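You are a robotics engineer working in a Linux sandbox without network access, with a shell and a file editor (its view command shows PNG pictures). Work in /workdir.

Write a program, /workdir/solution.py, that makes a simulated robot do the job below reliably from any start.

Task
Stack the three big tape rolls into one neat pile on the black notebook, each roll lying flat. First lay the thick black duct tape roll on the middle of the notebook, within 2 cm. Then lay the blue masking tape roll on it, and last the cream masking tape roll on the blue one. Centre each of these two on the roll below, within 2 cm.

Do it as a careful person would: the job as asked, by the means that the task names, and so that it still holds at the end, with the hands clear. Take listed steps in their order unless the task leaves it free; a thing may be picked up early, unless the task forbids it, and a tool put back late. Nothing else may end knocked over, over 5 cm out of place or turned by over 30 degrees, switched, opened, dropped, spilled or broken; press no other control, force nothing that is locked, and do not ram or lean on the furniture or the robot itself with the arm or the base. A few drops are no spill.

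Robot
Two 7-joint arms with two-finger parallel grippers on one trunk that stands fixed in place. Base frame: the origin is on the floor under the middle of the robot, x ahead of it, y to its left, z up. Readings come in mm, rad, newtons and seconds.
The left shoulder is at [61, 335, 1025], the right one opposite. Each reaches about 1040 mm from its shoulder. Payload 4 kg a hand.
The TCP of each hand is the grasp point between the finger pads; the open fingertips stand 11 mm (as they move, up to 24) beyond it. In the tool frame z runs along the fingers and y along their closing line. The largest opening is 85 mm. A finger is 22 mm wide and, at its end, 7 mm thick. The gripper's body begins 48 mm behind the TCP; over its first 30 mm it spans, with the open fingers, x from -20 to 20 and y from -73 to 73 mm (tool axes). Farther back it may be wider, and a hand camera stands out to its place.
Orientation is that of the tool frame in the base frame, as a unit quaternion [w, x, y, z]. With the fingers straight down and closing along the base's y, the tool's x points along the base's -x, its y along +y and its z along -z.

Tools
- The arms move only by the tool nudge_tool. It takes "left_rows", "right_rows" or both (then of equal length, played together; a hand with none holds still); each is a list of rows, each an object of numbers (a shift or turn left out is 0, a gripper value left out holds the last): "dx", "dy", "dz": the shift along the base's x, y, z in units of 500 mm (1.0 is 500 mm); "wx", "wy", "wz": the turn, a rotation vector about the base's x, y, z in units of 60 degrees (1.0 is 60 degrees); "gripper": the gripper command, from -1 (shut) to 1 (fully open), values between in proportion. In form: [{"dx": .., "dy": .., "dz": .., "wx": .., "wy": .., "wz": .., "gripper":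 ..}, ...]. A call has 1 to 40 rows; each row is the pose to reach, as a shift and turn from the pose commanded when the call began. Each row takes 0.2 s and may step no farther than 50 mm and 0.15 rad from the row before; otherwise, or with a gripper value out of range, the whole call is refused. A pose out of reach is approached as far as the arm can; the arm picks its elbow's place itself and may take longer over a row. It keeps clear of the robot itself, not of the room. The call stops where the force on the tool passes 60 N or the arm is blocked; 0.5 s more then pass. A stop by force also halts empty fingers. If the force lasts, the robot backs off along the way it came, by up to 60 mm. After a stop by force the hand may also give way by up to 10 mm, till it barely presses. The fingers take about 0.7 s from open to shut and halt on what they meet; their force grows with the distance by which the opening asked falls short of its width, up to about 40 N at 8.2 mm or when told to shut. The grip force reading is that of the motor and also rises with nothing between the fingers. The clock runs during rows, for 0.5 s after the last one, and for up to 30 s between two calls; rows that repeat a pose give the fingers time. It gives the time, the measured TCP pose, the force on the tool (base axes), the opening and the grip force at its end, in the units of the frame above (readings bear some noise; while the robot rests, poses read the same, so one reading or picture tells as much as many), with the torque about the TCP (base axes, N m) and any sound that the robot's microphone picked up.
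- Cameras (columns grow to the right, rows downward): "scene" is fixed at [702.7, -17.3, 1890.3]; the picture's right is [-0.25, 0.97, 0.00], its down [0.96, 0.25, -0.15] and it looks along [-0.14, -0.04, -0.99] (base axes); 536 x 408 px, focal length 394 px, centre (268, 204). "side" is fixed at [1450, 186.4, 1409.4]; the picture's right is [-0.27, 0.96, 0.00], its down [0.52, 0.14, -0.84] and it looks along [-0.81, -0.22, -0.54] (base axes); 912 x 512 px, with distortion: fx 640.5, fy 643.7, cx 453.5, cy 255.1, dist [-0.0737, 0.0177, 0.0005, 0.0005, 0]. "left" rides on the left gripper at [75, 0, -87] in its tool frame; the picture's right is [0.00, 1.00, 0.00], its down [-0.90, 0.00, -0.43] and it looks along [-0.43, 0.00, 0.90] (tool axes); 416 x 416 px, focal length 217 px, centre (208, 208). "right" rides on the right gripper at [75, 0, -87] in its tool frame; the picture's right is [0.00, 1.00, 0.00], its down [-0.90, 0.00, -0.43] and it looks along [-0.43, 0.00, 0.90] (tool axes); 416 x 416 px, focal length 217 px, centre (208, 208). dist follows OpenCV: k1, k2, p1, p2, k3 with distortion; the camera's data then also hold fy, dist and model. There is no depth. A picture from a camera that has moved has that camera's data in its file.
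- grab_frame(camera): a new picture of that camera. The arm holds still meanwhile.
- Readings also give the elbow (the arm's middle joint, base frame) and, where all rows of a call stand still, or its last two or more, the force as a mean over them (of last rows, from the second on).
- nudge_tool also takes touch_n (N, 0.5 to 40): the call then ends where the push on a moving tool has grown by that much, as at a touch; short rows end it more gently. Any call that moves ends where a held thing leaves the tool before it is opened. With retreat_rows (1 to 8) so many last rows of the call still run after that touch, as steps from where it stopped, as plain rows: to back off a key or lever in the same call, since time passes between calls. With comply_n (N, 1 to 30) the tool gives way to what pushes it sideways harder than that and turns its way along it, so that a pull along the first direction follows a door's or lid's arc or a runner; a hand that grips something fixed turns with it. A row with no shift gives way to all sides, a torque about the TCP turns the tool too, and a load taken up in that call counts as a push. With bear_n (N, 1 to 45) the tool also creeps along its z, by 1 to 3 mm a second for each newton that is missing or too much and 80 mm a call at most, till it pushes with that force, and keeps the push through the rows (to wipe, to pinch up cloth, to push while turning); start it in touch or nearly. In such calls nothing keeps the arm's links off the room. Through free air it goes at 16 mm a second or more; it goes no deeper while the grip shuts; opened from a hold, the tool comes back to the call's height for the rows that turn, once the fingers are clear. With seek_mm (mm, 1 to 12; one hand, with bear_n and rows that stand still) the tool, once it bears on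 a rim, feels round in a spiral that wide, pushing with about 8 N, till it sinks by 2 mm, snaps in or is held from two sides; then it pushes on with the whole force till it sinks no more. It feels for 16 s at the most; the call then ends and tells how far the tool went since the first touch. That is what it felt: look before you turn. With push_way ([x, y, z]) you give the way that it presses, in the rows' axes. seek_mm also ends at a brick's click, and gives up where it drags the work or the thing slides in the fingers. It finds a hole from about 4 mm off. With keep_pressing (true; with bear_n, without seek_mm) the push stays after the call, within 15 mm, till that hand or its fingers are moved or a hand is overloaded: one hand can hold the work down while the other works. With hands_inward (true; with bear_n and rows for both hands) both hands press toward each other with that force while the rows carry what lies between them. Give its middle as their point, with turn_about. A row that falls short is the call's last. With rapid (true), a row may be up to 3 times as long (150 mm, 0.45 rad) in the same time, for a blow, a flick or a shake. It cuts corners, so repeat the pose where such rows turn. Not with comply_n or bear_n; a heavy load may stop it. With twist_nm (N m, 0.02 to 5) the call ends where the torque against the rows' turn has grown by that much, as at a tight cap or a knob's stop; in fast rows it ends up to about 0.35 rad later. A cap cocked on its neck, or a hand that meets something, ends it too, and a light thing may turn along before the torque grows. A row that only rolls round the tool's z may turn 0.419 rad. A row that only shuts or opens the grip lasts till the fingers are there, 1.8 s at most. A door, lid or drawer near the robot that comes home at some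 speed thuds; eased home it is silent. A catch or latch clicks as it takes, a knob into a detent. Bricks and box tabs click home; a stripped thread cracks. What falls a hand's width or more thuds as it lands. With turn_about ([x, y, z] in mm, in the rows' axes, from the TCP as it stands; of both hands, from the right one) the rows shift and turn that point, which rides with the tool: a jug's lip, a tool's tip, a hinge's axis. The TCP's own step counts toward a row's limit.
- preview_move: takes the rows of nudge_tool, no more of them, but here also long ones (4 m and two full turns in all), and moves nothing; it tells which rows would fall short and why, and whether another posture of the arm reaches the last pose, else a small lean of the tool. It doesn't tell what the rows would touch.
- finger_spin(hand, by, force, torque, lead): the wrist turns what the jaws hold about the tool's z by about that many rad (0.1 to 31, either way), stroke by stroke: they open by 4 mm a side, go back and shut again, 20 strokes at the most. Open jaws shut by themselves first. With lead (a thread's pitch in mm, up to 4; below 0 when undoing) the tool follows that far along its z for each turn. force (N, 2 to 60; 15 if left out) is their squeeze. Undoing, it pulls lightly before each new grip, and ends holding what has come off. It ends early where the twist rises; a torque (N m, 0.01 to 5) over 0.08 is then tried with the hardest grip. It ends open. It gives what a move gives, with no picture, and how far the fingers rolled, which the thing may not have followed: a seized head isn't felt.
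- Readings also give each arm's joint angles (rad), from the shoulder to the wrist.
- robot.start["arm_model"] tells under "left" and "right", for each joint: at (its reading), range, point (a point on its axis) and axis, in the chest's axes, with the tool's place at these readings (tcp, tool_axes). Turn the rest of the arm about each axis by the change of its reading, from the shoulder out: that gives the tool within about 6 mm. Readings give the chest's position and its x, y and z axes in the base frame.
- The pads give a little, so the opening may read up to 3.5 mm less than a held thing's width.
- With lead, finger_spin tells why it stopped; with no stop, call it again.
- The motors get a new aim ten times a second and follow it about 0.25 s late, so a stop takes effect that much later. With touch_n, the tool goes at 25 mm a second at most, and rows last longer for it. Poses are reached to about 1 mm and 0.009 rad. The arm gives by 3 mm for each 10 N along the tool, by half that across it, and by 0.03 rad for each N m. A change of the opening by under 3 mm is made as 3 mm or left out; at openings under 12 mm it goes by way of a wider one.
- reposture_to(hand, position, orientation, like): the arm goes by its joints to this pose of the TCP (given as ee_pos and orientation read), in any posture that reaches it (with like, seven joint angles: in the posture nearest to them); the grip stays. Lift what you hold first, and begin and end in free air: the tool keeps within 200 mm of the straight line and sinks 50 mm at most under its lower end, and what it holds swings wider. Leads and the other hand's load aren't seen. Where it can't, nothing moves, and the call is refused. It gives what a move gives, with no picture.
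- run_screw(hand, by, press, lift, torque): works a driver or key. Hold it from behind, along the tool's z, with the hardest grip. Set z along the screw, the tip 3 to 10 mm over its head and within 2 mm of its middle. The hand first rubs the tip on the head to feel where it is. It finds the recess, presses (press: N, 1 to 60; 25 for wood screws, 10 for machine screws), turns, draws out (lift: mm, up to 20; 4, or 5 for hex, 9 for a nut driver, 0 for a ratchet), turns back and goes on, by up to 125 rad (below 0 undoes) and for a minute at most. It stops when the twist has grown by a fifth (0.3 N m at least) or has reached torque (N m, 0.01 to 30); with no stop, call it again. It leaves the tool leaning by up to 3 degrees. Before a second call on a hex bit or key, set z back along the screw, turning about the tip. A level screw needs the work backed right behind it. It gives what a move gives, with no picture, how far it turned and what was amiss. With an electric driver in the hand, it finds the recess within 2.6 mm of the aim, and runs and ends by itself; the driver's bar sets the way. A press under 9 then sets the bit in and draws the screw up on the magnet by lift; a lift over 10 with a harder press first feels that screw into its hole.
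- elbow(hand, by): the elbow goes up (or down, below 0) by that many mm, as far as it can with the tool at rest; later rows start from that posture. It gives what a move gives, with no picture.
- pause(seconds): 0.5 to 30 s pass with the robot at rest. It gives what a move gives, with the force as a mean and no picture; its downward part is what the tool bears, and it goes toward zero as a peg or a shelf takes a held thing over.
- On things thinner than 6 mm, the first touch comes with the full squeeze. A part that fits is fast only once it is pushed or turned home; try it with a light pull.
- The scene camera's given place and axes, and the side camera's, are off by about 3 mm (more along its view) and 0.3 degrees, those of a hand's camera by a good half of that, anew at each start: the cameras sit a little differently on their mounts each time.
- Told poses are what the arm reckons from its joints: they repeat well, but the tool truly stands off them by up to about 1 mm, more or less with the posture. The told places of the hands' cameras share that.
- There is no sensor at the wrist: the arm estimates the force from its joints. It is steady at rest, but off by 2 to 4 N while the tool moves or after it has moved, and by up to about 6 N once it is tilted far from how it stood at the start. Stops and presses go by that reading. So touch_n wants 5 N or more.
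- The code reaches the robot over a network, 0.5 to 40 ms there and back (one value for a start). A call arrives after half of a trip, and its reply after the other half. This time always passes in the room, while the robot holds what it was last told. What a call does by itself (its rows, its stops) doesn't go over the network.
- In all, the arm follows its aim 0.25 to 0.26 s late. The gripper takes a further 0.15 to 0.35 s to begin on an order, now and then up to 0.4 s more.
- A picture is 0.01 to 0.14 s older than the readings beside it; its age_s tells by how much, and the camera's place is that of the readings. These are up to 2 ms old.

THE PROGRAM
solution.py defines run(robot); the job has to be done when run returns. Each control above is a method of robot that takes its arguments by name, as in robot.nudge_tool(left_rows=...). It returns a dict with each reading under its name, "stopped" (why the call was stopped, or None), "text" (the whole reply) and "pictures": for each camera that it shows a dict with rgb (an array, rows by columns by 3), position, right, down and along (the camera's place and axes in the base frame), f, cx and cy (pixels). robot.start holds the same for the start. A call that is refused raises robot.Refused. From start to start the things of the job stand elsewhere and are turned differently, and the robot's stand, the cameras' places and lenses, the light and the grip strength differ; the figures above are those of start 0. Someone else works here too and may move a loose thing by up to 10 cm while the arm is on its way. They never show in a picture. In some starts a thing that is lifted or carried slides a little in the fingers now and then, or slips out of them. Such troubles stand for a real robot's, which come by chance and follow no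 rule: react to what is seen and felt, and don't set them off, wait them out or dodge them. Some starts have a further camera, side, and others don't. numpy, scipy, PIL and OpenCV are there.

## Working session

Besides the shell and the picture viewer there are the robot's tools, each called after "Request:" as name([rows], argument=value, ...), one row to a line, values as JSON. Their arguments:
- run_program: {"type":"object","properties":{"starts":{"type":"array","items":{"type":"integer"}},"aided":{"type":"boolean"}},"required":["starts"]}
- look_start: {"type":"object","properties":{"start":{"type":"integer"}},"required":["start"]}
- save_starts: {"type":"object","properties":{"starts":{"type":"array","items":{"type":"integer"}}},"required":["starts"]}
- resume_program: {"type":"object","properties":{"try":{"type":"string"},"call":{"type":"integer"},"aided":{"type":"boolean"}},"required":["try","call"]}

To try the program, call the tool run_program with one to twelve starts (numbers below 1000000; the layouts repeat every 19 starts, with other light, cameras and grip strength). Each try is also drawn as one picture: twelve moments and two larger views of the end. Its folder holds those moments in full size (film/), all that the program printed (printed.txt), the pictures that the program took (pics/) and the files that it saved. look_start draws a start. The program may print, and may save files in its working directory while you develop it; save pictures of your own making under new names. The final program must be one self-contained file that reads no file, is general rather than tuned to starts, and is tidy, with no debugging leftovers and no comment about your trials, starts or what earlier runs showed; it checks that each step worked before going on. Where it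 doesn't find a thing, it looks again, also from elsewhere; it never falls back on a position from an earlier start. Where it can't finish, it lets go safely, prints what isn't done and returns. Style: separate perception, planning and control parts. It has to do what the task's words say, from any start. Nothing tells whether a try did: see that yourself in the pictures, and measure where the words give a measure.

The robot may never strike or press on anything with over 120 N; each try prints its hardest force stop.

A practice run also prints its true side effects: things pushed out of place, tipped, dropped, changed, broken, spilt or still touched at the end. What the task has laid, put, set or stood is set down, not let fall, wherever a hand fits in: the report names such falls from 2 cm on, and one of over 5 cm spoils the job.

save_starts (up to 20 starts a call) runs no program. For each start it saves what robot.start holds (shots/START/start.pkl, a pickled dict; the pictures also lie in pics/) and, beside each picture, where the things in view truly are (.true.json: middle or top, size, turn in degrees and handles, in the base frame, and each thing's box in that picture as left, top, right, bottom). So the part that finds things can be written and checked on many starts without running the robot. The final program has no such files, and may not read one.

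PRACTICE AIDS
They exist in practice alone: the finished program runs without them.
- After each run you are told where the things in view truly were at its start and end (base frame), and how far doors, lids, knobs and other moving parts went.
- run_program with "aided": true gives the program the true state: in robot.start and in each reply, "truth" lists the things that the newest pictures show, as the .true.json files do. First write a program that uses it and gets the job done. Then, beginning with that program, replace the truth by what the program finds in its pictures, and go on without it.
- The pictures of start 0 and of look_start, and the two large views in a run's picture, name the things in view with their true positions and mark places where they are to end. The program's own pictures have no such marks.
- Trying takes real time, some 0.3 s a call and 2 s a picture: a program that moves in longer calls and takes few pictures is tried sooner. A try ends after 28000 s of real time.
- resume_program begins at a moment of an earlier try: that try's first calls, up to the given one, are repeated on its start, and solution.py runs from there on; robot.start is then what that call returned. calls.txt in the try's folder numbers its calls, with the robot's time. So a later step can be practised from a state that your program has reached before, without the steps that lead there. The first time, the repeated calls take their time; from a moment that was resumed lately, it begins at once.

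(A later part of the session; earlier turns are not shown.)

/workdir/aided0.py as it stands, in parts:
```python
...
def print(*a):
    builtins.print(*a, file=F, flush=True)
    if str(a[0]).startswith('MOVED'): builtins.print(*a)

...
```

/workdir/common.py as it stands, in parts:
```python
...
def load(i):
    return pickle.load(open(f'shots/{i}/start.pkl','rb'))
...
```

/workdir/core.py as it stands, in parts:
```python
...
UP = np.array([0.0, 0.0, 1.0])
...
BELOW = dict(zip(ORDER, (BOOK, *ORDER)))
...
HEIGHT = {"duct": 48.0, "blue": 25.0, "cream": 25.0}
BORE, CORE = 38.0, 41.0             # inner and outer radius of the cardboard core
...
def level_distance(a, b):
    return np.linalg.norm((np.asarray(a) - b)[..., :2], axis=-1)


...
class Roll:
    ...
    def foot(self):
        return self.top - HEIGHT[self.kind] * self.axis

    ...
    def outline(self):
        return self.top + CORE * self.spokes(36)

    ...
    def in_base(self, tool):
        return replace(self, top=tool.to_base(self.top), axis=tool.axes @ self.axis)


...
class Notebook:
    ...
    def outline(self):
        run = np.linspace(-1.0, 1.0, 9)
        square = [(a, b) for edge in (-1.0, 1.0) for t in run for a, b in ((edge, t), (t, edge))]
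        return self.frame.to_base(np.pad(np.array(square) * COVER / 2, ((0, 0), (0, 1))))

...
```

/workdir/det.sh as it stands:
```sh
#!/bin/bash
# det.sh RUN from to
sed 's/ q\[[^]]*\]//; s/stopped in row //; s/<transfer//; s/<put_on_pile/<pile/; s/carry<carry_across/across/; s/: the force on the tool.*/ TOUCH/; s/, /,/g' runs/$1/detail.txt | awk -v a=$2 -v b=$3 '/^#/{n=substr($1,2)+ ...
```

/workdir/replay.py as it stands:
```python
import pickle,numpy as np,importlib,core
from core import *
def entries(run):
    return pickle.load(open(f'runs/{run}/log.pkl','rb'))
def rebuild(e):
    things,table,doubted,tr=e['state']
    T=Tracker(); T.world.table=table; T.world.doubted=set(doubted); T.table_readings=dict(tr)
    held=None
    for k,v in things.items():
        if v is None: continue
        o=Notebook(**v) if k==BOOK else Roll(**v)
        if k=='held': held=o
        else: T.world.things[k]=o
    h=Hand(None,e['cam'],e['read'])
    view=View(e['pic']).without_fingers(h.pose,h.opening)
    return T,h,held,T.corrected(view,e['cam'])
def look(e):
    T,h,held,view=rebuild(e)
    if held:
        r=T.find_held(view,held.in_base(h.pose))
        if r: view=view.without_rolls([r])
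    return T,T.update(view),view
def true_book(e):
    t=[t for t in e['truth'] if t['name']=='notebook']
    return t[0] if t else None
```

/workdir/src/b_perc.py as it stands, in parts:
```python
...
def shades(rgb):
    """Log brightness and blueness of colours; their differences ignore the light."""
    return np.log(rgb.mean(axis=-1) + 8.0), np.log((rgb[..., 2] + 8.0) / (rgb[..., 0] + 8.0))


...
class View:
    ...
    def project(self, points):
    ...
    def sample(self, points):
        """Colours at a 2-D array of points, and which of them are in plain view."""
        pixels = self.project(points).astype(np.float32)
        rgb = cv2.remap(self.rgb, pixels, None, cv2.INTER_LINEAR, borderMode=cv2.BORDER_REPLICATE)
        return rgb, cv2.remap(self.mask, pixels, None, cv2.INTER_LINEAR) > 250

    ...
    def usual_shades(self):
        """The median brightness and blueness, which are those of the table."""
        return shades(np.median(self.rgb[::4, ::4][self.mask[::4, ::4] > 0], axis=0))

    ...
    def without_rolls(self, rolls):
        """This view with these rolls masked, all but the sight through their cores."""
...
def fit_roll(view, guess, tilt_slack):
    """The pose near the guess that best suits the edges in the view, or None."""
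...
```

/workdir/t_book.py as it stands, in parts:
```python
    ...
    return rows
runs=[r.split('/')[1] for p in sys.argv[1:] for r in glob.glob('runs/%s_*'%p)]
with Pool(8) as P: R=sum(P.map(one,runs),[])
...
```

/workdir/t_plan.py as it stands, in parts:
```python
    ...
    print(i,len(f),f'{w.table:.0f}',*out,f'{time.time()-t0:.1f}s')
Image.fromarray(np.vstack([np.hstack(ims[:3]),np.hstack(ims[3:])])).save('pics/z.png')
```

Request:
run_program(starts=[29,30,31,32,33,34], aided=true)

```text
start 29: the program ran to its end; ended at 188 s after 116 calls; force stops 0; side effects: none; picture: runs/009_start29/film.png
truly, at the start (base frame, mm): duct tape middle [632.0, -350.0, 734.0], turned -15.0 degrees; notebook middle [683.0, -106.0, 716.0], turned 41.0 degrees; masking tape middle [681.0, 276.0, 722.0], turned 64.0 degrees; masking tape middle [709.0, 445.0, 722.0], turned -16.0 degrees; felt cleaning block middle [910.0, -167.0, 726.0], turned -78.0 degrees
truly, at the end (base frame, mm): duct tape middle [686.0, -99.0, 747.0], turned 11.0 degrees; notebook middle [683.0, -106.0, 716.0], turned 41.0 degrees; masking tape middle [686.0, -99.0, 783.0], turned 25.0 degrees; masking tape middle [686.0, -99.0, 808.0], turned -72.0 degrees; duster middle [372.0, 618.0, 621.0], its own corners [[241.0, 735.0, 621.0], [253.0, 496.0, 622.0], [495.0, 506.0, 621.0], [483.0, 745.0, 623.0]], 100% lying open
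truly, parts that move: test button slides from 0 (shut) to 2 (open) mm: -0 at the start, -0 to -0 on the way, -0 at the end; low c piano key turns from 0 (shut) to 4 (open) degrees: -0 at the start, -0 to -0 on the way, -0 at the end; low d piano key turns from 0 (shut) to 4 (open) degrees: -0 at the start, -0 to -0 on the way, -0 at the end; ctrl key slides from 0 (shut) to 2 (open) mm: -0 at the start, -0 to -0 on the way, -0 at the end; low c sharp piano key turns from 0 (shut) to 4 (open) degrees: -0 at the start, -0 to -0 on the way, -0 at the end; fn key slides from 0 (shut) to 2 (open) mm: -0 at the start, -0 to -0 on the way, -0 at the end; low e piano key turns from 0 (shut) to 4 (open) degrees: -0 at the start, -0 to -0 on the way, -0 at the end; low d sharp piano key turns from 0 (shut) to 4 (open) degrees: -0 at the start, -0 to -0 on the way, -0 at the end
Trying again: the duct tape lies otherwise than planned.
Trying again: the duct tape lies otherwise than planned.
Trying again: the duct tape slipped out.
injected shift notebook [-50.  52.] pick
injected shift notebook [50. 10.] put_on_pile
The three rolls are piled on the notebook.

start 30: the program ran to its end; ended at 131 s after 80 calls; force stops 0; side effects: none; picture: runs/009_start30/film.png
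truly, at the start (base frame, mm): duct tape middle [713.0, -417.0, 734.0], turned -114.0 degrees; notebook middle [707.0, -51.0, 716.0], turned 2.0 degrees; masking tape middle [615.0, 160.0, 722.0], turned -178.0 degrees; masking tape middle [676.0, 383.0, 722.0], turned 158.0 degrees; felt cleaning block middle [860.0, -236.0, 726.0], turned -78.0 degrees; test button middle [882.0, -101.0, 746.0], slid to -0.0 (shut 0.0, open 2.0); plain spare plug middle [862.0, 201.0, 714.0], turned -87.0 degrees; cord tester middle [900.0, -101.0, 726.0], turned -90.0 degrees; plain spare plug middle [879.0, 58.0, 714.0], turned -82.0 degrees
truly, at the end (base frame, mm): duct tape middle [708.0, -51.0, 747.0], turned -81.0 degrees; notebook middle [707.0, -51.0, 716.0], turned 2.0 degrees; masking tape middle [707.0, -50.0, 783.0], turned 159.0 degrees; masking tape middle [708.0, -49.0, 808.0], turned 112.0 degrees; duster middle [322.0, 618.0, 621.0], its own corners [[191.0, 735.0, 621.0], [203.0, 496.0, 622.0], [445.0, 506.0, 621.0], [433.0, 745.0, 623.0]], 100% lying open
truly, parts that move: test button slides from 0 (shut) to 2 (open) mm: -0 at the start, -0 to -0 on the way, -0 at the end; low c piano key turns from 0 (shut) to 4 (open) degrees: -0 at the start, -0 to -0 on the way, -0 at the end; low d piano key turns from 0 (shut) to 4 (open) degrees: -0 at the start, -0 to -0 on the way, -0 at the end; low c sharp piano key turns from 0 (shut) to 4 (open) degrees: -0 at the start, -0 to -0 on the way, -0 at the end; ctrl key slides from 0 (shut) to 2 (open) mm: -0 at the start, -0 to -0 on the way, -0 at the end; low e piano key turns from 0 (shut) to 4 (open) degrees: -0 at the start, -0 to -0 on the way, -0 at the end; low d sharp piano key turns from 0 (shut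) to 4 (open) degrees: -0 at the start, -0 to -0 on the way, -0 at the end; fn key slides from 0 (shut) to 2 (open) mm: -0 at the start, -0 to -0 on the way, -0 at the end
injected shift notebook [-66. -33.] put_on_pile
injected shift duct [55. 35.] pick
The three rolls are piled on the notebook.

start 31: the program ran to its end; ended at 135 s after 86 calls; force stops 0; side effects: none; picture: runs/009_start31/film.png
truly, at the start (base frame, mm): duct tape middle [697.0, -491.0, 734.0], turned -62.0 degrees; notebook middle [744.0, -121.0, 716.0], turned -86.0 degrees; masking tape middle [691.0, 93.0, 722.0], turned 104.0 degrees; masking tape middle [744.0, 316.0, 722.0], turned -110.0 degrees
truly, at the end (base frame, mm): duct tape middle [746.0, -124.0, 747.0], turned -18.0 degrees; notebook middle [744.0, -121.0, 716.0], turned -86.0 degrees; masking tape middle [746.0, -123.0, 783.0], turned 86.0 degrees; masking tape middle [746.0, -122.0, 808.0], turned -145.0 degrees; duster middle [422.0, 518.0, 621.0], its own corners [[291.0, 635.0, 621.0], [303.0, 396.0, 622.0], [545.0, 406.0, 621.0], [533.0, 645.0, 623.0]], 100% lying open
truly, parts that move: test button slides from 0 (shut) to 2 (open) mm: -0 at the start, -0 to -0 on the way, -0 at the end; low c piano key turns from 0 (shut) to 4 (open) degrees: -0 at the start, -0 to -0 on the way, -0 at the end; low d piano key turns from 0 (shut) to 4 (open) degrees: -0 at the start, -0 to -0 on the way, -0 at the end; low c sharp piano key turns from 0 (shut) to 4 (open) degrees: -0 at the start, -0 to -0 on the way, -0 at the end; low e piano key turns from 0 (shut) to 4 (open) degrees: -0 at the start, -0 to -0 on the way, -0 at the end; ctrl key slides from 0 (shut) to 2 (open) mm: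 -0 at the start, -0 to -0 on the way, -0 at the end; low d sharp piano key turns from 0 (shut) to 4 (open) degrees: -0 at the start, -0 to -0 on the way, -0 at the end; low f piano key turns from 0 (shut) to 4 (open) degrees: -0 at the start, -0 to -0 on the way, -0 at the end
Trying again: the duct tape lies otherwise than planned.
injected shift notebook [63. 64.] put_on_pile
injected shift duct [-60.   5.] pick
The three rolls are piled on the notebook.

start 32: the program ran to its end; ended at 107 s after 63 calls; force stops 0; side effects: masking tape tipped; picture: runs/009_start32/film.png
truly, at the start (base frame, mm): duct tape middle [676.0, -377.0, 734.0], turned 2.0 degrees; notebook middle [674.0, -64.0, 716.0], turned 38.0 degrees; masking tape middle [635.0, 296.0, 722.0], turned 143.0 degrees; masking tape middle [717.0, 559.0, 722.0], turned 102.0 degrees; felt cleaning block middle [838.0, -250.0, 726.0], turned -78.0 degrees; test button middle [860.0, -115.0, 746.0], slid to -0.0 (shut 0.0, open 2.0); plain spare plug middle [907.0, 273.0, 714.0], turned -96.0 degrees; plain spare plug middle [912.0, 151.0, 714.0], turned -87.0 degrees
truly, at the end (base frame, mm): duct tape middle [676.0, -63.0, 747.0], turned 44.0 degrees; notebook middle [674.0, -64.0, 716.0], turned 38.0 degrees; masking tape middle [766.0, -47.0, 755.0], turned 109.0 degrees; masking tape middle [717.0, 559.0, 722.0], turned 102.0 degrees; duster middle [372.0, 568.0, 621.0], its own corners [[241.0, 685.0, 621.0], [253.0, 446.0, 622.0], [495.0, 456.0, 621.0], [483.0, 695.0, 623.0]], 100% lying open
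truly, parts that move: test button slides from 0 (shut) to 2 (open) mm: -0 at the start, -0 to -0 on the way, -0 at the end; low c piano key turns from 0 (shut) to 4 (open) degrees: -0 at the start, -0 to -0 on the way, -0 at the end; low d piano key turns from 0 (shut) to 4 (open) degrees: -0 at the start, -0 to -0 on the way, -0 at the end; ctrl key slides from 0 (shut) to 2 (open) mm: -0 at the start, -0 to -0 on the way, -0 at the end; low c sharp piano key turns from 0 (shut) to 4 (open) degrees: -0 at the start, -0 to -0 on the way, -0 at the end; low e piano key turns from 0 (shut) to 4 (open) degrees: -0 at the start, -0 to -0 on the way, -0 at the end; low d sharp piano key turns from 0 (shut) to 4 (open) degrees: -0 at the start, -0 to -0 on the way, -0 at the end; low f piano key turns from 0 (shut) to 4 (open) degrees: -0 at the start, -0 to -0 on the way, -0 at the end
Trying again: the duct tape lies otherwise than planned.
injected shift duct [-24. -46.] put_on_pile
injected shift duct [76.  9.] put_on_pile
Not done: the blue masking tape is not known to lie centred on the duct tape.
Not done: the cream masking tape is not known to lie centred on the blue masking tape.
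Stopped because the blue masking tape is out of reach.

start 33: the program ran to its end; ended at 200 s after 104 calls; force stops 0; side effects: label tape tipped; picture: runs/009_start33/film.png
truly, at the start (base frame, mm): duct tape middle [633.0, -232.0, 734.0], turned -43.0 degrees; notebook middle [654.0, 19.0, 716.0], turned 159.0 degrees; masking tape middle [620.0, 220.0, 722.0], turned -90.0 degrees; masking tape middle [721.0, 478.0, 722.0], turned 80.0 degrees; felt cleaning block middle [840.0, -200.0, 726.0], turned -78.0 degrees; test button middle [862.0, -65.0, 746.0], slid to -0.0 (shut 0.0, open 2.0); cord tester middle [880.0, -65.0, 726.0], turned -90.0 degrees
truly, at the end (base frame, mm): duct tape middle [652.0, 18.0, 747.0], turned -9.0 degrees; notebook middle [654.0, 19.0, 716.0], turned 159.0 degrees; masking tape middle [645.0, 18.0, 783.0], turned -115.0 degrees; masking tape middle [710.0, 7.0, 780.0], turned 70.0 degrees; duster middle [372.0, 618.0, 621.0], its own corners [[241.0, 735.0, 621.0], [253.0, 496.0, 622.0], [495.0, 506.0, 621.0], [483.0, 745.0, 623.0]], 100% lying open
truly, parts that move: test button slides from 0 (shut) to 2 (open) mm: -0 at the start, -0 to -0 on the way, -0 at the end; ctrl key slides from 0 (shut) to 2 (open) mm: -0 at the start, -0 to -0 on the way, -0 at the end; low c piano key turns from 0 (shut) to 4 (open) degrees: -0 at the start, -0 to -0 on the way, -0 at the end; shift key slides from 0 (shut) to 2 (open) mm: -0 at the start, -0 to -0 on the way, -0 at the end; alt key slides from 0 (shut) to 2 (open) mm: -0 at the start, -0 to -0 on the way, -0 at the end; caps key slides from 0 (shut) to 2 (open) mm: -0 at the start, -0 to -0 on the way, -0 at the end; tab key slides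 from 0 (shut) to 2 (open) mm: -0 at the start, -0 to -0 on the way, -0 at the end; low d piano key turns from 0 (shut) to 4 (open) degrees: -0 at the start, -0 to -0 on the way, -0 at the end
Trying again: the duct tape lies otherwise than planned.
injected shift duct [-34.   7.] put_on_pile
injected shift blue [ 61. -24.] put_on_pile
Not done: the duct tape is not known to lie centred on the notebook.
Not done: the blue masking tape is not known to lie centred on the duct tape.
Not done: the cream masking tape is not known to lie centred on the blue masking tape.
Stopped because the cream masking tape is not to be found.

start 34: the program ran to its end; ended at 156 s after 98 calls; force stops 0; side effects: none; picture: runs/009_start34/film.png
truly, at the start (base frame, mm): duct tape middle [746.0, -594.0, 734.0], turned -20.0 degrees; notebook middle [714.0, -220.0, 716.0], turned -131.0 degrees; masking tape middle [664.0, -10.0, 722.0], turned 95.0 degrees; masking tape middle [833.0, 306.0, 722.0], turned 99.0 degrees
truly, at the end (base frame, mm): duct tape middle [712.0, -221.0, 747.0], turned 32.0 degrees; notebook middle [714.0, -220.0, 716.0], turned -131.0 degrees; masking tape middle [712.0, -222.0, 783.0], turned 66.0 degrees; masking tape middle [712.0, -222.0, 808.0], turned 59.0 degrees; duster middle [422.0, 518.0, 621.0], its own corners [[291.0, 635.0, 621.0], [303.0, 396.0, 622.0], [545.0, 406.0, 621.0], [533.0, 645.0, 623.0]], 100% lying open
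truly, parts that move: test button slides from 0 (shut) to 2 (open) mm: -0 at the start, -0 to -0 on the way, -0 at the end; low c piano key turns from 0 (shut) to 4 (open) degrees: -0 at the start, -0 to -0 on the way, -0 at the end; low d piano key turns from 0 (shut) to 4 (open) degrees: -0 at the start, -0 to -0 on the way, -0 at the end; low c sharp piano key turns from 0 (shut) to 4 (open) degrees: -0 at the start, -0 to -0 on the way, -0 at the end; low e piano key turns from 0 (shut) to 4 (open) degrees: -0 at the start, -0 to -0 on the way, -0 at the end; low d sharp piano key turns from 0 (shut) to 4 (open) degrees: -0 at the start, -0 to -0 on the way, -0 at the end; low f piano key turns from 0 (shut) to 4 (open) degrees: -0 at the start, -0 to -0 on the way, -0 at the end; low g piano key turns from 0 (shut) to 4 (open) degrees: -0 at the start, -0 to -0 on the way, -0 at the end
Trying again: the duct tape lies otherwise than planned.
injected shift notebook [-40. -14.] put_on_pile
injected shift notebook [-1. 64.] pick
The three rolls are piled on the notebook.
```

```bash
cd /workdir && ./det.sh 009_start32 46 70; echo; ./det.sh 009_start33 66 90
```

```text
#46 pic left T:duct[676,-63,747]t0 T:note[674,-64,716]t0 T:mask[636,294,767]t1 T:mask[717,559,722]t0
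      HELD[637,293,779]t1s0.96 tool[3.5,47.0,7.9]  table 711.2
#47 81.8 l n14 across<pile p[674,107,786] F[-0.9,1.4,-2.2] w19.9 
#48 82.7 l n2 across<pile p[674,107,816] F[0.1,-0.5,-2.4] w19.9 
#49 pic left T:duct[676,-63,747]t0 T:note[674,-64,716]t0 T:mask[641,75,798]t1 T:mask[717,559,722]t0
      duct[676,-65,771]t0s0.97 HELD[641,74,810]t1s0.96 tool[4.1,46.5,8.1]  table 711.2
#50 85.7 l n7 across<pile p[702,-26,815] F[-0.2,0.5,-0.3] w19.9 
#51 pic left T:duct[676,-63,747]t0 T:note[674,-64,716]t0 T:mask[675,-64,797]t1 T:mask[717,559,722]t0
      notebook[679,-66,724]s0.82 HELD[675,-65,809]t1s0.96 tool[3.8,46.7,7.9]  table 711.2
INJECTED SHIFT
#52 88.3 l n5 across<pile p[687,66,816] F[-1.0,-0.6,0.3] w19.9 
#53 89.2 l n2 across<pile p[687,65,841] F[1.1,0.8,-2.8] w19.9 
#54 pic left T:duct[676,-63,747]t0 T:note[674,-64,716]t0 T:mask[652,35,823]t1 T:mask[717,559,722]t0
      notebook[676,-64,724]s0.68 duct[676,-65,771]t0s0.97 HELD[653,33,836]t1s0.96 tool[4.0,46.5,7.8]  table 711.2
INJECTED SHIFT
#55 92.0 l n6 across<pile p[775,-15,814] F[-1.1,-0.5,-1.0] w19.9 
#56 pic left T:duct[676,-63,747]t0 T:note[674,-64,716]t0 T:mask[751,-55,797]t1 T:mask[717,559,722]t0
      HELD[751,-56,809]t1s0.96 tool[3.8,46.7,7.6]  table 711.2
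#57 96.2 l n14 lay<pile p[777,-15,798] F[0.4,-0.4,0.1] w20.4 14 (left hand) TOUCH
#58 pic left T:duct[676,-63,747]t0 T:note[674,-64,716]t0 T:mask[752,-54,782]t4 T:mask[717,559,722]t0
      HELD[753,-56,795]t4s0.96 tool[5.0,46.6,6.4]  table 711.2
#59 98.9 l n3 set_opening<let_go<lay<pile p[777,-15,798] F[-0.1,-0.2,0.5] w47.5 
#60 100.0 l n3 let_go<lay<pile p[760,-2,844] F[0.6,-1.1,-1.5] w47.5 
#61 101.1 l n3 let_go<lay<pile p[734,20,916] F[-1.2,-0.8,-1.3] w47.5 
#62 pic left T:duct[676,-63,747]t0 T:note[674,-64,716]t0 T:mask[766,-47,755]t41 T:mask[717,559,722]t0
      notebook[677,-63,724]s0.74 duct[676,-64,770]t0s0.97 blue[775,-48,766]t41s0.92   table 711.2
#63 107.3 l n18 travel<rest<give_up p[399,539,1001] F[0.6,-3.3,0.7] w47.5 
cpu 23.791667627

#66 124.4 l n4 approach p[693,518,774] F[0.1,1.6,0.9] w46.9 
#67 pic left T:duct[652,18,747]t0 T:note[654,19,716]t0 T:mask[652,18,783]t0 T:mask[721,478,722]t0
      cream[723,478,737]t0s0.96   table 712.0
#68 126.8 l n9 pick p[708,521,743] F[-0.8,1.2,0.6] w46.9 
#69 128.3 l n3 set_opening<pick p[708,521,743] F[-0.8,1.3,0.8] w19.0 
#70 129.4 l n2 carry<pick p[707,522,786] F[0.0,1.1,-1.0] w19.0 
#71 pic left T:duct[652,18,747]t0 T:note[654,19,716]t0 T:mask[652,18,783]t0 T:mask[720,479,766]t0
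      HELD[721,479,781]t1s0.96 tool[2.4,44.6,6.5]  table 712.0
#72 134.2 l n21 across<pile p[690,185,786] F[1.3,1.2,-1.6] w19.0 
#73 135.3 l n3 across<pile p[690,186,844] F[0.4,0.1,-1.5] w19.0 
#74 pic left T:duct[652,18,747]t0 T:note[654,19,716]t0 T:mask[652,18,783]t0 T:mask[650,164,824]t1
      blue[653,18,799]t0s0.85 HELD[651,163,839]t2s0.96 tool[1.8,44.6,6.3]  table 712.0
INJECTED SHIFT
#75 138.4 l n8 across<pile p[736,33,843] F[0.5,-0.1,-1.2] w19.0 
#76 pic left T:duct[652,18,747]t0 T:note[654,19,716]t0 T:mask[652,18,783]t0 T:mask[712,-6,823]t1
      HELD[713,-6,838]t2s0.96 tool[2.2,44.7,6.0]  table 712.0
#77 142.5 l n15 lay<pile p[736,33,829] F[0.2,1.2,1.4] w19.0 13 (left hand) TOUCH
#78 pic left T:duct[652,18,747]t0 T:note[654,19,716]t0 T:mask[652,18,783]t0 T:mask[712,-5,809]t1
      HELD[713,-5,824]t2s0.96 tool[1.9,44.4,6.3]  table 712.0
#79 145.1 l n3 set_opening<let_go<lay<pile p[736,33,829] F[0.7,0.8,0.3] w47.3 
#80 146.2 l n3 let_go<lay<pile p[719,47,874] F[-0.1,0.6,-1.1] w47.3 
#81 147.3 l n3 let_go<lay<pile p[691,68,946] F[0.4,0.4,-0.7] w47.3 
#82 pic left T:duct[652,18,747]t0 T:note[654,19,716]t0 T:mask[645,18,783]t0 T:mask[710,7,780]t68
      notebook[652,19,725]s0.58  doubt{'duct','cream','blue','notebook'} table 712.0
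#83 153.0 l n3 travel<bring<look_closely p[631,38,906] F[0.4,0.8,0.4] w47.3 
#84 pic left T:duct[652,18,747]t0 T:note[654,19,716]t0 T:mask[645,18,783]t0 T:mask[710,7,780]t68
       doubt{'duct','cream','blue','notebook'} table 712.0
#85 160.9 l n16 travel<rest<bring p[399,541,1000] F[0.5,0.1,0.2] w47.3 
#86 164.7 r n16 travel<bring<look_closely p[630,-46,906] F[2.3,1.4,-1.7] w46.9 
#87 pic right T:duct[652,18,747]t0 T:note[654,19,716]t0 T:mask[645,18,783]t0 T:mask[710,7,780]t68
       doubt{'duct','cream','blue','notebook'} table 712.0
#88 172.8 r n16 travel<rest<wide_views p[399,-540,999] F[0.8,4.2,-0.8] w46.9 
#89 pic scene T:duct[652,18,747]t0 T:note[654,19,716]t0 T:mask[645,18,783]t0 T:mask[710,7,780]t68
#90 pic side T:duct[652,18,747]t0 T:note[654,19,716]t0 T:mask[645,18,783]t0 T:mask[710,7,780]t68
```

```bash
cd /workdir && cat > show.py <<'E'
import sys
from replay import *
def show(items,out='pics/z.png',cols=3):
    ims=[]
    for run,n in items:
        e=[e for e in entries(run) if e['n']==n][0]
        im=np.array(e['pic']['rgb']).copy()
        if 'state' in e:
            T,seen,view=look(e)
            for k,t in T.world.things.items():
                for p in view.project(t.outline()): cv2.circle(im,tuple(int(x) for x in p),1,(0,255,0) if k in seen else (255,0,0),-1)
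        else: im=cv2.resize(im,(416,416))
        cv2.putText(im,f'{run} {n}',(4,14),0,0.5,(255,255,255)); ims.append(im)
    while len(ims)%cols: ims.append(ims[0]*0)
    cv2.imwrite(out,np.vstack([np.hstack(ims[i:i+cols]) for i in range(0,len(ims),cols)])[...,::-1])
if __name__=='__main__':
    items=[];run=None
    for a in sys.argv[1:]:
        if '_' in a: run=a
        else: items.append((run,int(a)))
    show(items)
E
python3 - <<'E'
import sys; sys.path.insert(0,'/workdir')
from replay import *
for r in ('009_start32','009_start33'): print(r,[(e['n'],e['cam']) for e in entries(r)][-14:])
E
```

```text
009_start32 [(27, 'right'), (30, 'right'), (32, 'right'), (36, 'right'), (39, 'left'), (40, 'left'), (42, 'left'), (46, 'left'), (49, 'left'), (51, 'left'), (54, 'left'), (56, 'left'), (58, 'left'), (62, 'left')]
009_start33 [(74, 'left'), (76, 'left'), (78, 'left'), (82, 'left'), (84, 'left'), (87, 'right'), (89, 'scene'), (90, 'side'), (92, 'left'), (94, 'left'), (96, 'left'), (99, 'right'), (101, 'right'), (103, 'right')]
```

```bash
cd /workdir && python3 show.py 009_start32 51 56 62 009_start33 76 82 84
```

```text
(no output)
```

View /workdir/pics/z.png

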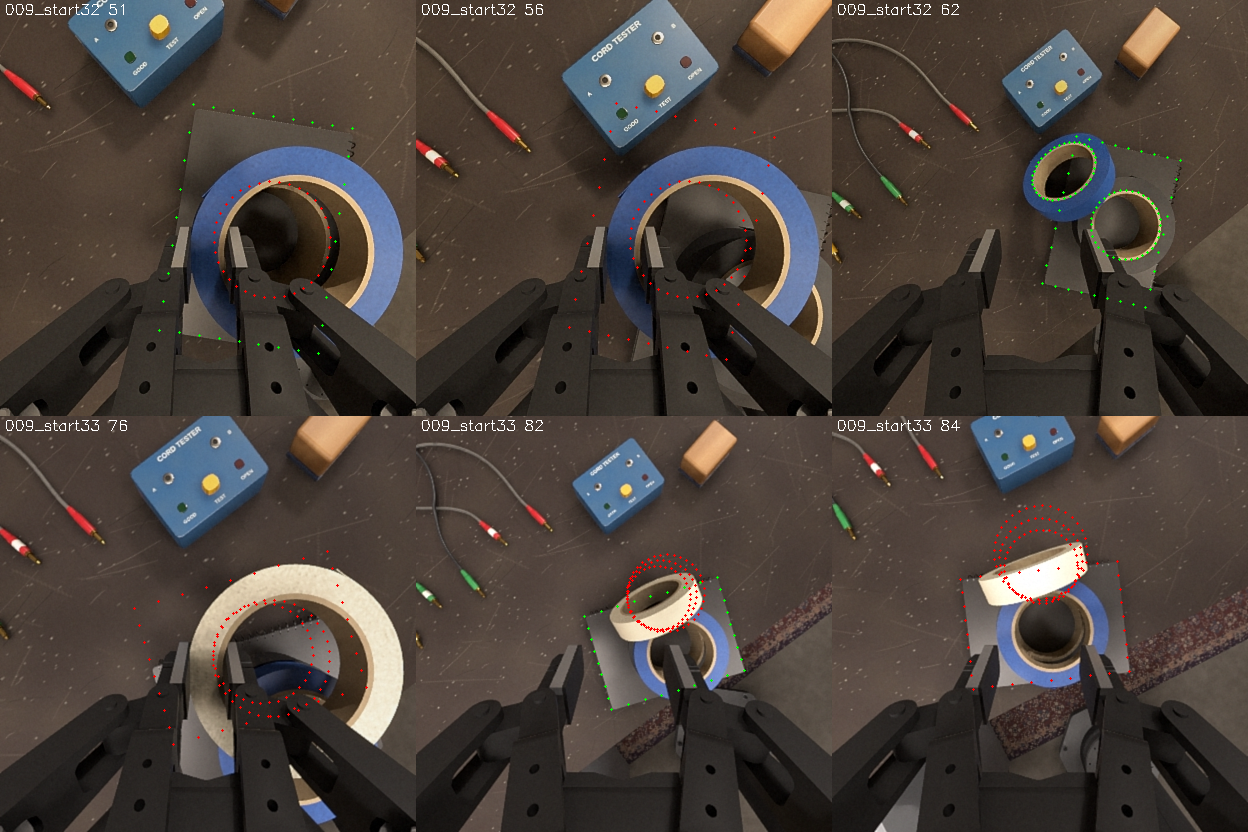

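```bash
cd /workdir && for r in 008_start25 009_start29; do n=$(grep "left the tool" runs/$r/detail.txt | head -1 | cut -d' ' -f1 | tr -d '#'); ./det.sh $r $((n-5)) $((n+5)) | grep -v "^ " | cut -c1-140; echo; done; python3 - <<'E'
import pickle,numpy as np
s=pickle.load(open('/workdir/shots/0/start.pkl','rb'))
for h in ('left','right'):
    m=s['arm_model'][h]; print(h,np.round(m['range'],2).tolist())
print({k:np.round(v,2).tolist() for k,v in s['arm_model']['left'].items() if k!='range'})
E
grep -h "pick<\|lay<" runs/007_start5/detail.txt | grep -v "opening\|carry\|let_go" | sed 's/F\[[^]]*\]//; s/stopped.*//' | cut -c1-140
```

```text
#57 97.9 l n9 pick p[698,536,740] F[-2.2,2.4,-2.5] w46.9 
#58 99.7 l n3 set_opening<pick p[698,536,740] F[-2.4,2.7,-2.2] w20.0 
#59 100.8 l n3 carry<pick p[697,536,786] F[-2.9,3.5,-0.5] w20.9 
#60 pic left T:duct[708,38,747]t0 T:note[711,40,716]t0 T:mask[708,37,783]t0 T:mask[714,493,763]t4
#61 101.9 l n2 across<pile p[698,536,790] F[-2.2,3.4,-0.9] w20.5 
#62 103.7 l n20 across<pile p[710,456,789] F[-1.6,3.2,-1.2] w0.0 6 (left hand): the held thing left the tool; the commanded p
#63 105.5 l n3 set_opening<let_go<free_hand p[710,456,790] F[-1.5,3.2,-1.6] w47.3 
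#64 106.6 l n3 let_go<free_hand p[689,458,835] F[-3.1,1.8,-1.4] w47.3 
#65 107.8 l n3 let_go<free_hand p[657,460,908] F[-0.9,2.4,-0.9] w47.3 
#66 108.8 l n2 travel<bring<look_closely p[621,399,906] F[-0.8,2.1,-0.3] w47.3 
#67 pic left T:duct[708,38,747]t0 T:note[711,40,716]t0 T:mask[708,37,783]t0 T:mask[722,444,722]t0

#22 pic right T:duct[692,-410,734]t0 T:note[683,-106,716]t0 T:mask[681,276,722]t0 T:mask[709,445,722]t0
#23 47.1 r n11 pick p[697,-363,755] F[1.2,-2.5,-1.4] w47.4 
#24 48.9 r n3 set_opening<pick p[696,-362,755] F[0.9,-3.7,-1.0] w21.8 
#25 49.8 r n2 carry<pick p[695,-362,798] F[1.6,-1.5,-3.6] w21.8 
#26 pic right T:duct[694,-408,776]t0 T:note[683,-106,716]t0 T:mask[681,276,722]t0 T:mask[709,445,722]t0
#27 52.3 r n10 across<pile p[646,-259,799] F[2.3,-2.1,-1.3] w0.0 7 (right hand): the held thing left the tool; the commanded 
#28 54.2 r n3 set_opening<let_go<free_hand p[646,-259,799] F[2.0,-2.3,-0.8] w47.7 
#29 55.4 r n3 let_go<free_hand p[626,-265,845] F[1.3,-1.5,-0.5] w47.7 
#30 56.5 r n3 let_go<free_hand p[593,-274,918] F[1.2,-1.6,-0.7] w47.7 
#31 57.6 r n3 travel<bring<look_closely p[572,-306,906] F[1.5,0.3,-0.6] w47.7 
#32 pic right T:duct[687,-356,734]t0 T:note[683,-106,716]t0 T:mask[681,276,722]t0 T:mask[709,445,722]t0

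left [[-3.05, 3.05], [-2.2, 2.2], [-3.05, 3.05], [0.03, 2.53], [-3.05, 3.05], [-2.04, 2.04], [-3.05, 3.05]]
right [[-3.05, 3.05], [-2.2, 2.2], [-3.05, 3.05], [0.03, 2.53], [-3.05, 3.05], [-2.04, 2.04], [-3.05, 3.05]]
#15 33.2 r n11 pick<transfer p[797, -349, 755]  w47.2 q[-0.2, 1.1, -0.3, 1.2, 0.6, 0.5, -0.5] 
#25 48.2 r n14 lay<put_on_pile<transfer p[702, 4, 768]  w22.4 q[0.2, 1.1, -0.5, 1.3, 0.7, 0.5, -0.3] 
#37 66.8 l n9 pick<transfer p[654, 214, 741]  w47.2 q[0.1, 0.9, -0.1, 1.8, 0.1, 0.1, -0.0] 
#47 79.7 l n14 lay<put_on_pile<transfer p[751, 14, 808]  w18.0 q[0.3, 1.1, -0.3, 0.8, 0.2, 1.0, 0.0] 
#63 99.8 l n9 pick<transfer p[710, 547, 741]  w46.8 q[-0.4, 1.0, -0.1, 1.4, 0.1, 0.3, -0.0] 
#72 114.1 l n14 lay<put_on_pile<transfer p[758, 8, 827]  w20.0 q[0.2, 1.1, -0.4, 1.0, 0.3, 0.7, 0.1] Traceback (most recent call last):
  File "<stdin>", line 5, in <module>
    return _wrapfunc(a, 'round', decimals=decimals, out=out)
    return _wrapit(obj, method, *args, **kwds)
    result = getattr(arr, method)(*args, **kwds)
numpy._core._exceptions._UFuncOutputCastingError: Cannot cast ufunc 'multiply' output from dtype('float64') to dtype('bool') with casting rule 'same_kind'
```

```bash
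cd /workdir && cat > t_wall.py <<'E'
from replay import *
import glob,sys
def wall(view,roll):
    spokes=roll.spokes(48)
    pts=roll.top+BORE*spokes-np.linspace(3,HEIGHT[roll.kind]-3,8)[:,None,None]*UP
    sight=pts-view.eye
    entry=view.eye+sight*((roll.top[2]-view.eye[2])/sight[...,2:])
    rgb,seen=view.sample(pts)
    ok=seen&(level_distance(entry,roll.top)<BORE-1)
    return rgb[ok]
rows=[]
for run in sorted(r.split('/')[1] for p in sys.argv[1:] for r in glob.glob('runs/%s_*'%p)):
    for e in entries(run):
        if 'state' not in e or not e['state'][0]['held'] or e['state'][0]['held']['kind']=='duct': continue
        T,h,held,view=rebuild(e)
        r=held.in_base(h.pose); b=T.world.things[BELOW[r.kind]]
        if r.foot[2]-b.top[2]>45 or r.foot[2]<b.top[2]-8: continue
        r=fit_roll(view,r,0.1)
        if not r: continue
        own=wall(view,r)
        v=view.without_rolls([r])
        b=replace(b,top=np.array([*r.foot[:2],b.top[2]]))
        w=wall(v,b)
        z={'duct':747,'blue':783}[b.kind]
        tb=[t for t in e['truth'] if abs(t['centre'][2]-z)<2 and t['name'][:4]==('duct' if b.kind=='duct' else 'mask')]
        off=min([level_distance(np.array(t['centre']),b.top) for t in tb] or [-1])
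        if len(w)<5: rows.append((run,e['n'],b.kind,off,r.foot[2]-b.top[2],len(w),None,None,None));continue
        l,bl=shades(w); lo,bo=shades(own); ul,ub=view.usual_shades()
        rows.append((run,e['n'],b.kind,off,r.foot[2]-b.top[2],len(w),bl-ub,l-ul,np.median(bo)-ub))
pickle.dump(rows,open('wall.pkl','wb'))
E
python3 t_wall.py 006 007 008 009; python3 - <<'E'
import pickle,numpy as np
R=pickle.load(open('/workdir/wall.pkl','rb'))
for kind in ('duct','blue'):
  for name,f in (('touch',lambda r:0<=r[3]<10 and r[4]<6),('hover',lambda r:0<=r[3]<10 and r[4]>=6),('off',lambda r:r[3]>=10)):
    S=[r for r in R if r[2]==kind and f(r)]; G=[r for r in S if r[6] is not None]
    P=lambda x:np.percentile(x,[0,10,50,90,100]).round(2)
    print(kind,name,len(S),len(G),'n',P([r[5] for r in S]),'blue',P([np.median(r[6]) for r in G]),'light',P([np.median(r[7]) for r in G]),'own',P([r[8] for r in G])[[0,2,4]])
print([(r[0],r[1],round(r[3]),r[5],r[6] is not None and np.median(r[6]).round(2)) for r in R if 10<=r[3]<110])
E
```

```text
duct touch 28 28 n [110.  118.7 123.  130.  142. ] blue [-0.39 -0.36 -0.3  -0.24 -0.23] light [-0.54 -0.48 -0.37 -0.25 -0.18] own [-0.37 -0.3  -0.22]
duct hover 30 30 n [116.  121.  128.5 136.2 144. ] blue [-0.42 -0.36 -0.3  -0.24 -0.22] light [-0.59 -0.57 -0.42 -0.27 -0.22] own [-0.36 -0.29 -0.21]
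duct off 36 36 n [114.  122.  130.  138.5 159. ] blue [-0.06 -0.01  0.03  0.13  0.15] light [-0.3  -0.21 -0.03  0.1   0.22] own [-0.37 -0.28 -0.23]
blue touch 27 27 n [106.  107.6 113.  122.2 127. ] blue [-0.5  -0.37 -0.32 -0.27 -0.24] light [-0.49 -0.3  -0.17 -0.09  0.21] own [-0.38 -0.31 -0.24]
blue hover 27 27 n [111.  114.6 122.  135.  142. ] blue [-0.53 -0.36 -0.3  -0.26 -0.22] light [-0.55 -0.3  -0.21 -0.08  0.2 ] own [-0.37 -0.28 -0.21]
blue off 31 31 n [112. 116. 121. 137. 143.] blue [-0.03 -0.01  0.03  0.13  0.19] light [-0.13 -0.08  0.03  0.11  0.22] own [-0.33 -0.28 -0.22]
[('008_start26', 48, 31, 134, np.float32(0.02)), ('009_start32', 54, 99, 148, np.float32(0.14)), ('009_start32', 56, 75, 135, np.float32(0.15)), ('009_start32', 58, 76, 122, np.float32(0.15)), ('009_start33', 76, 66, 122, np.float32(0.17)), ('009_start33', 78, 65, 114, np.float32(0.19))]
```

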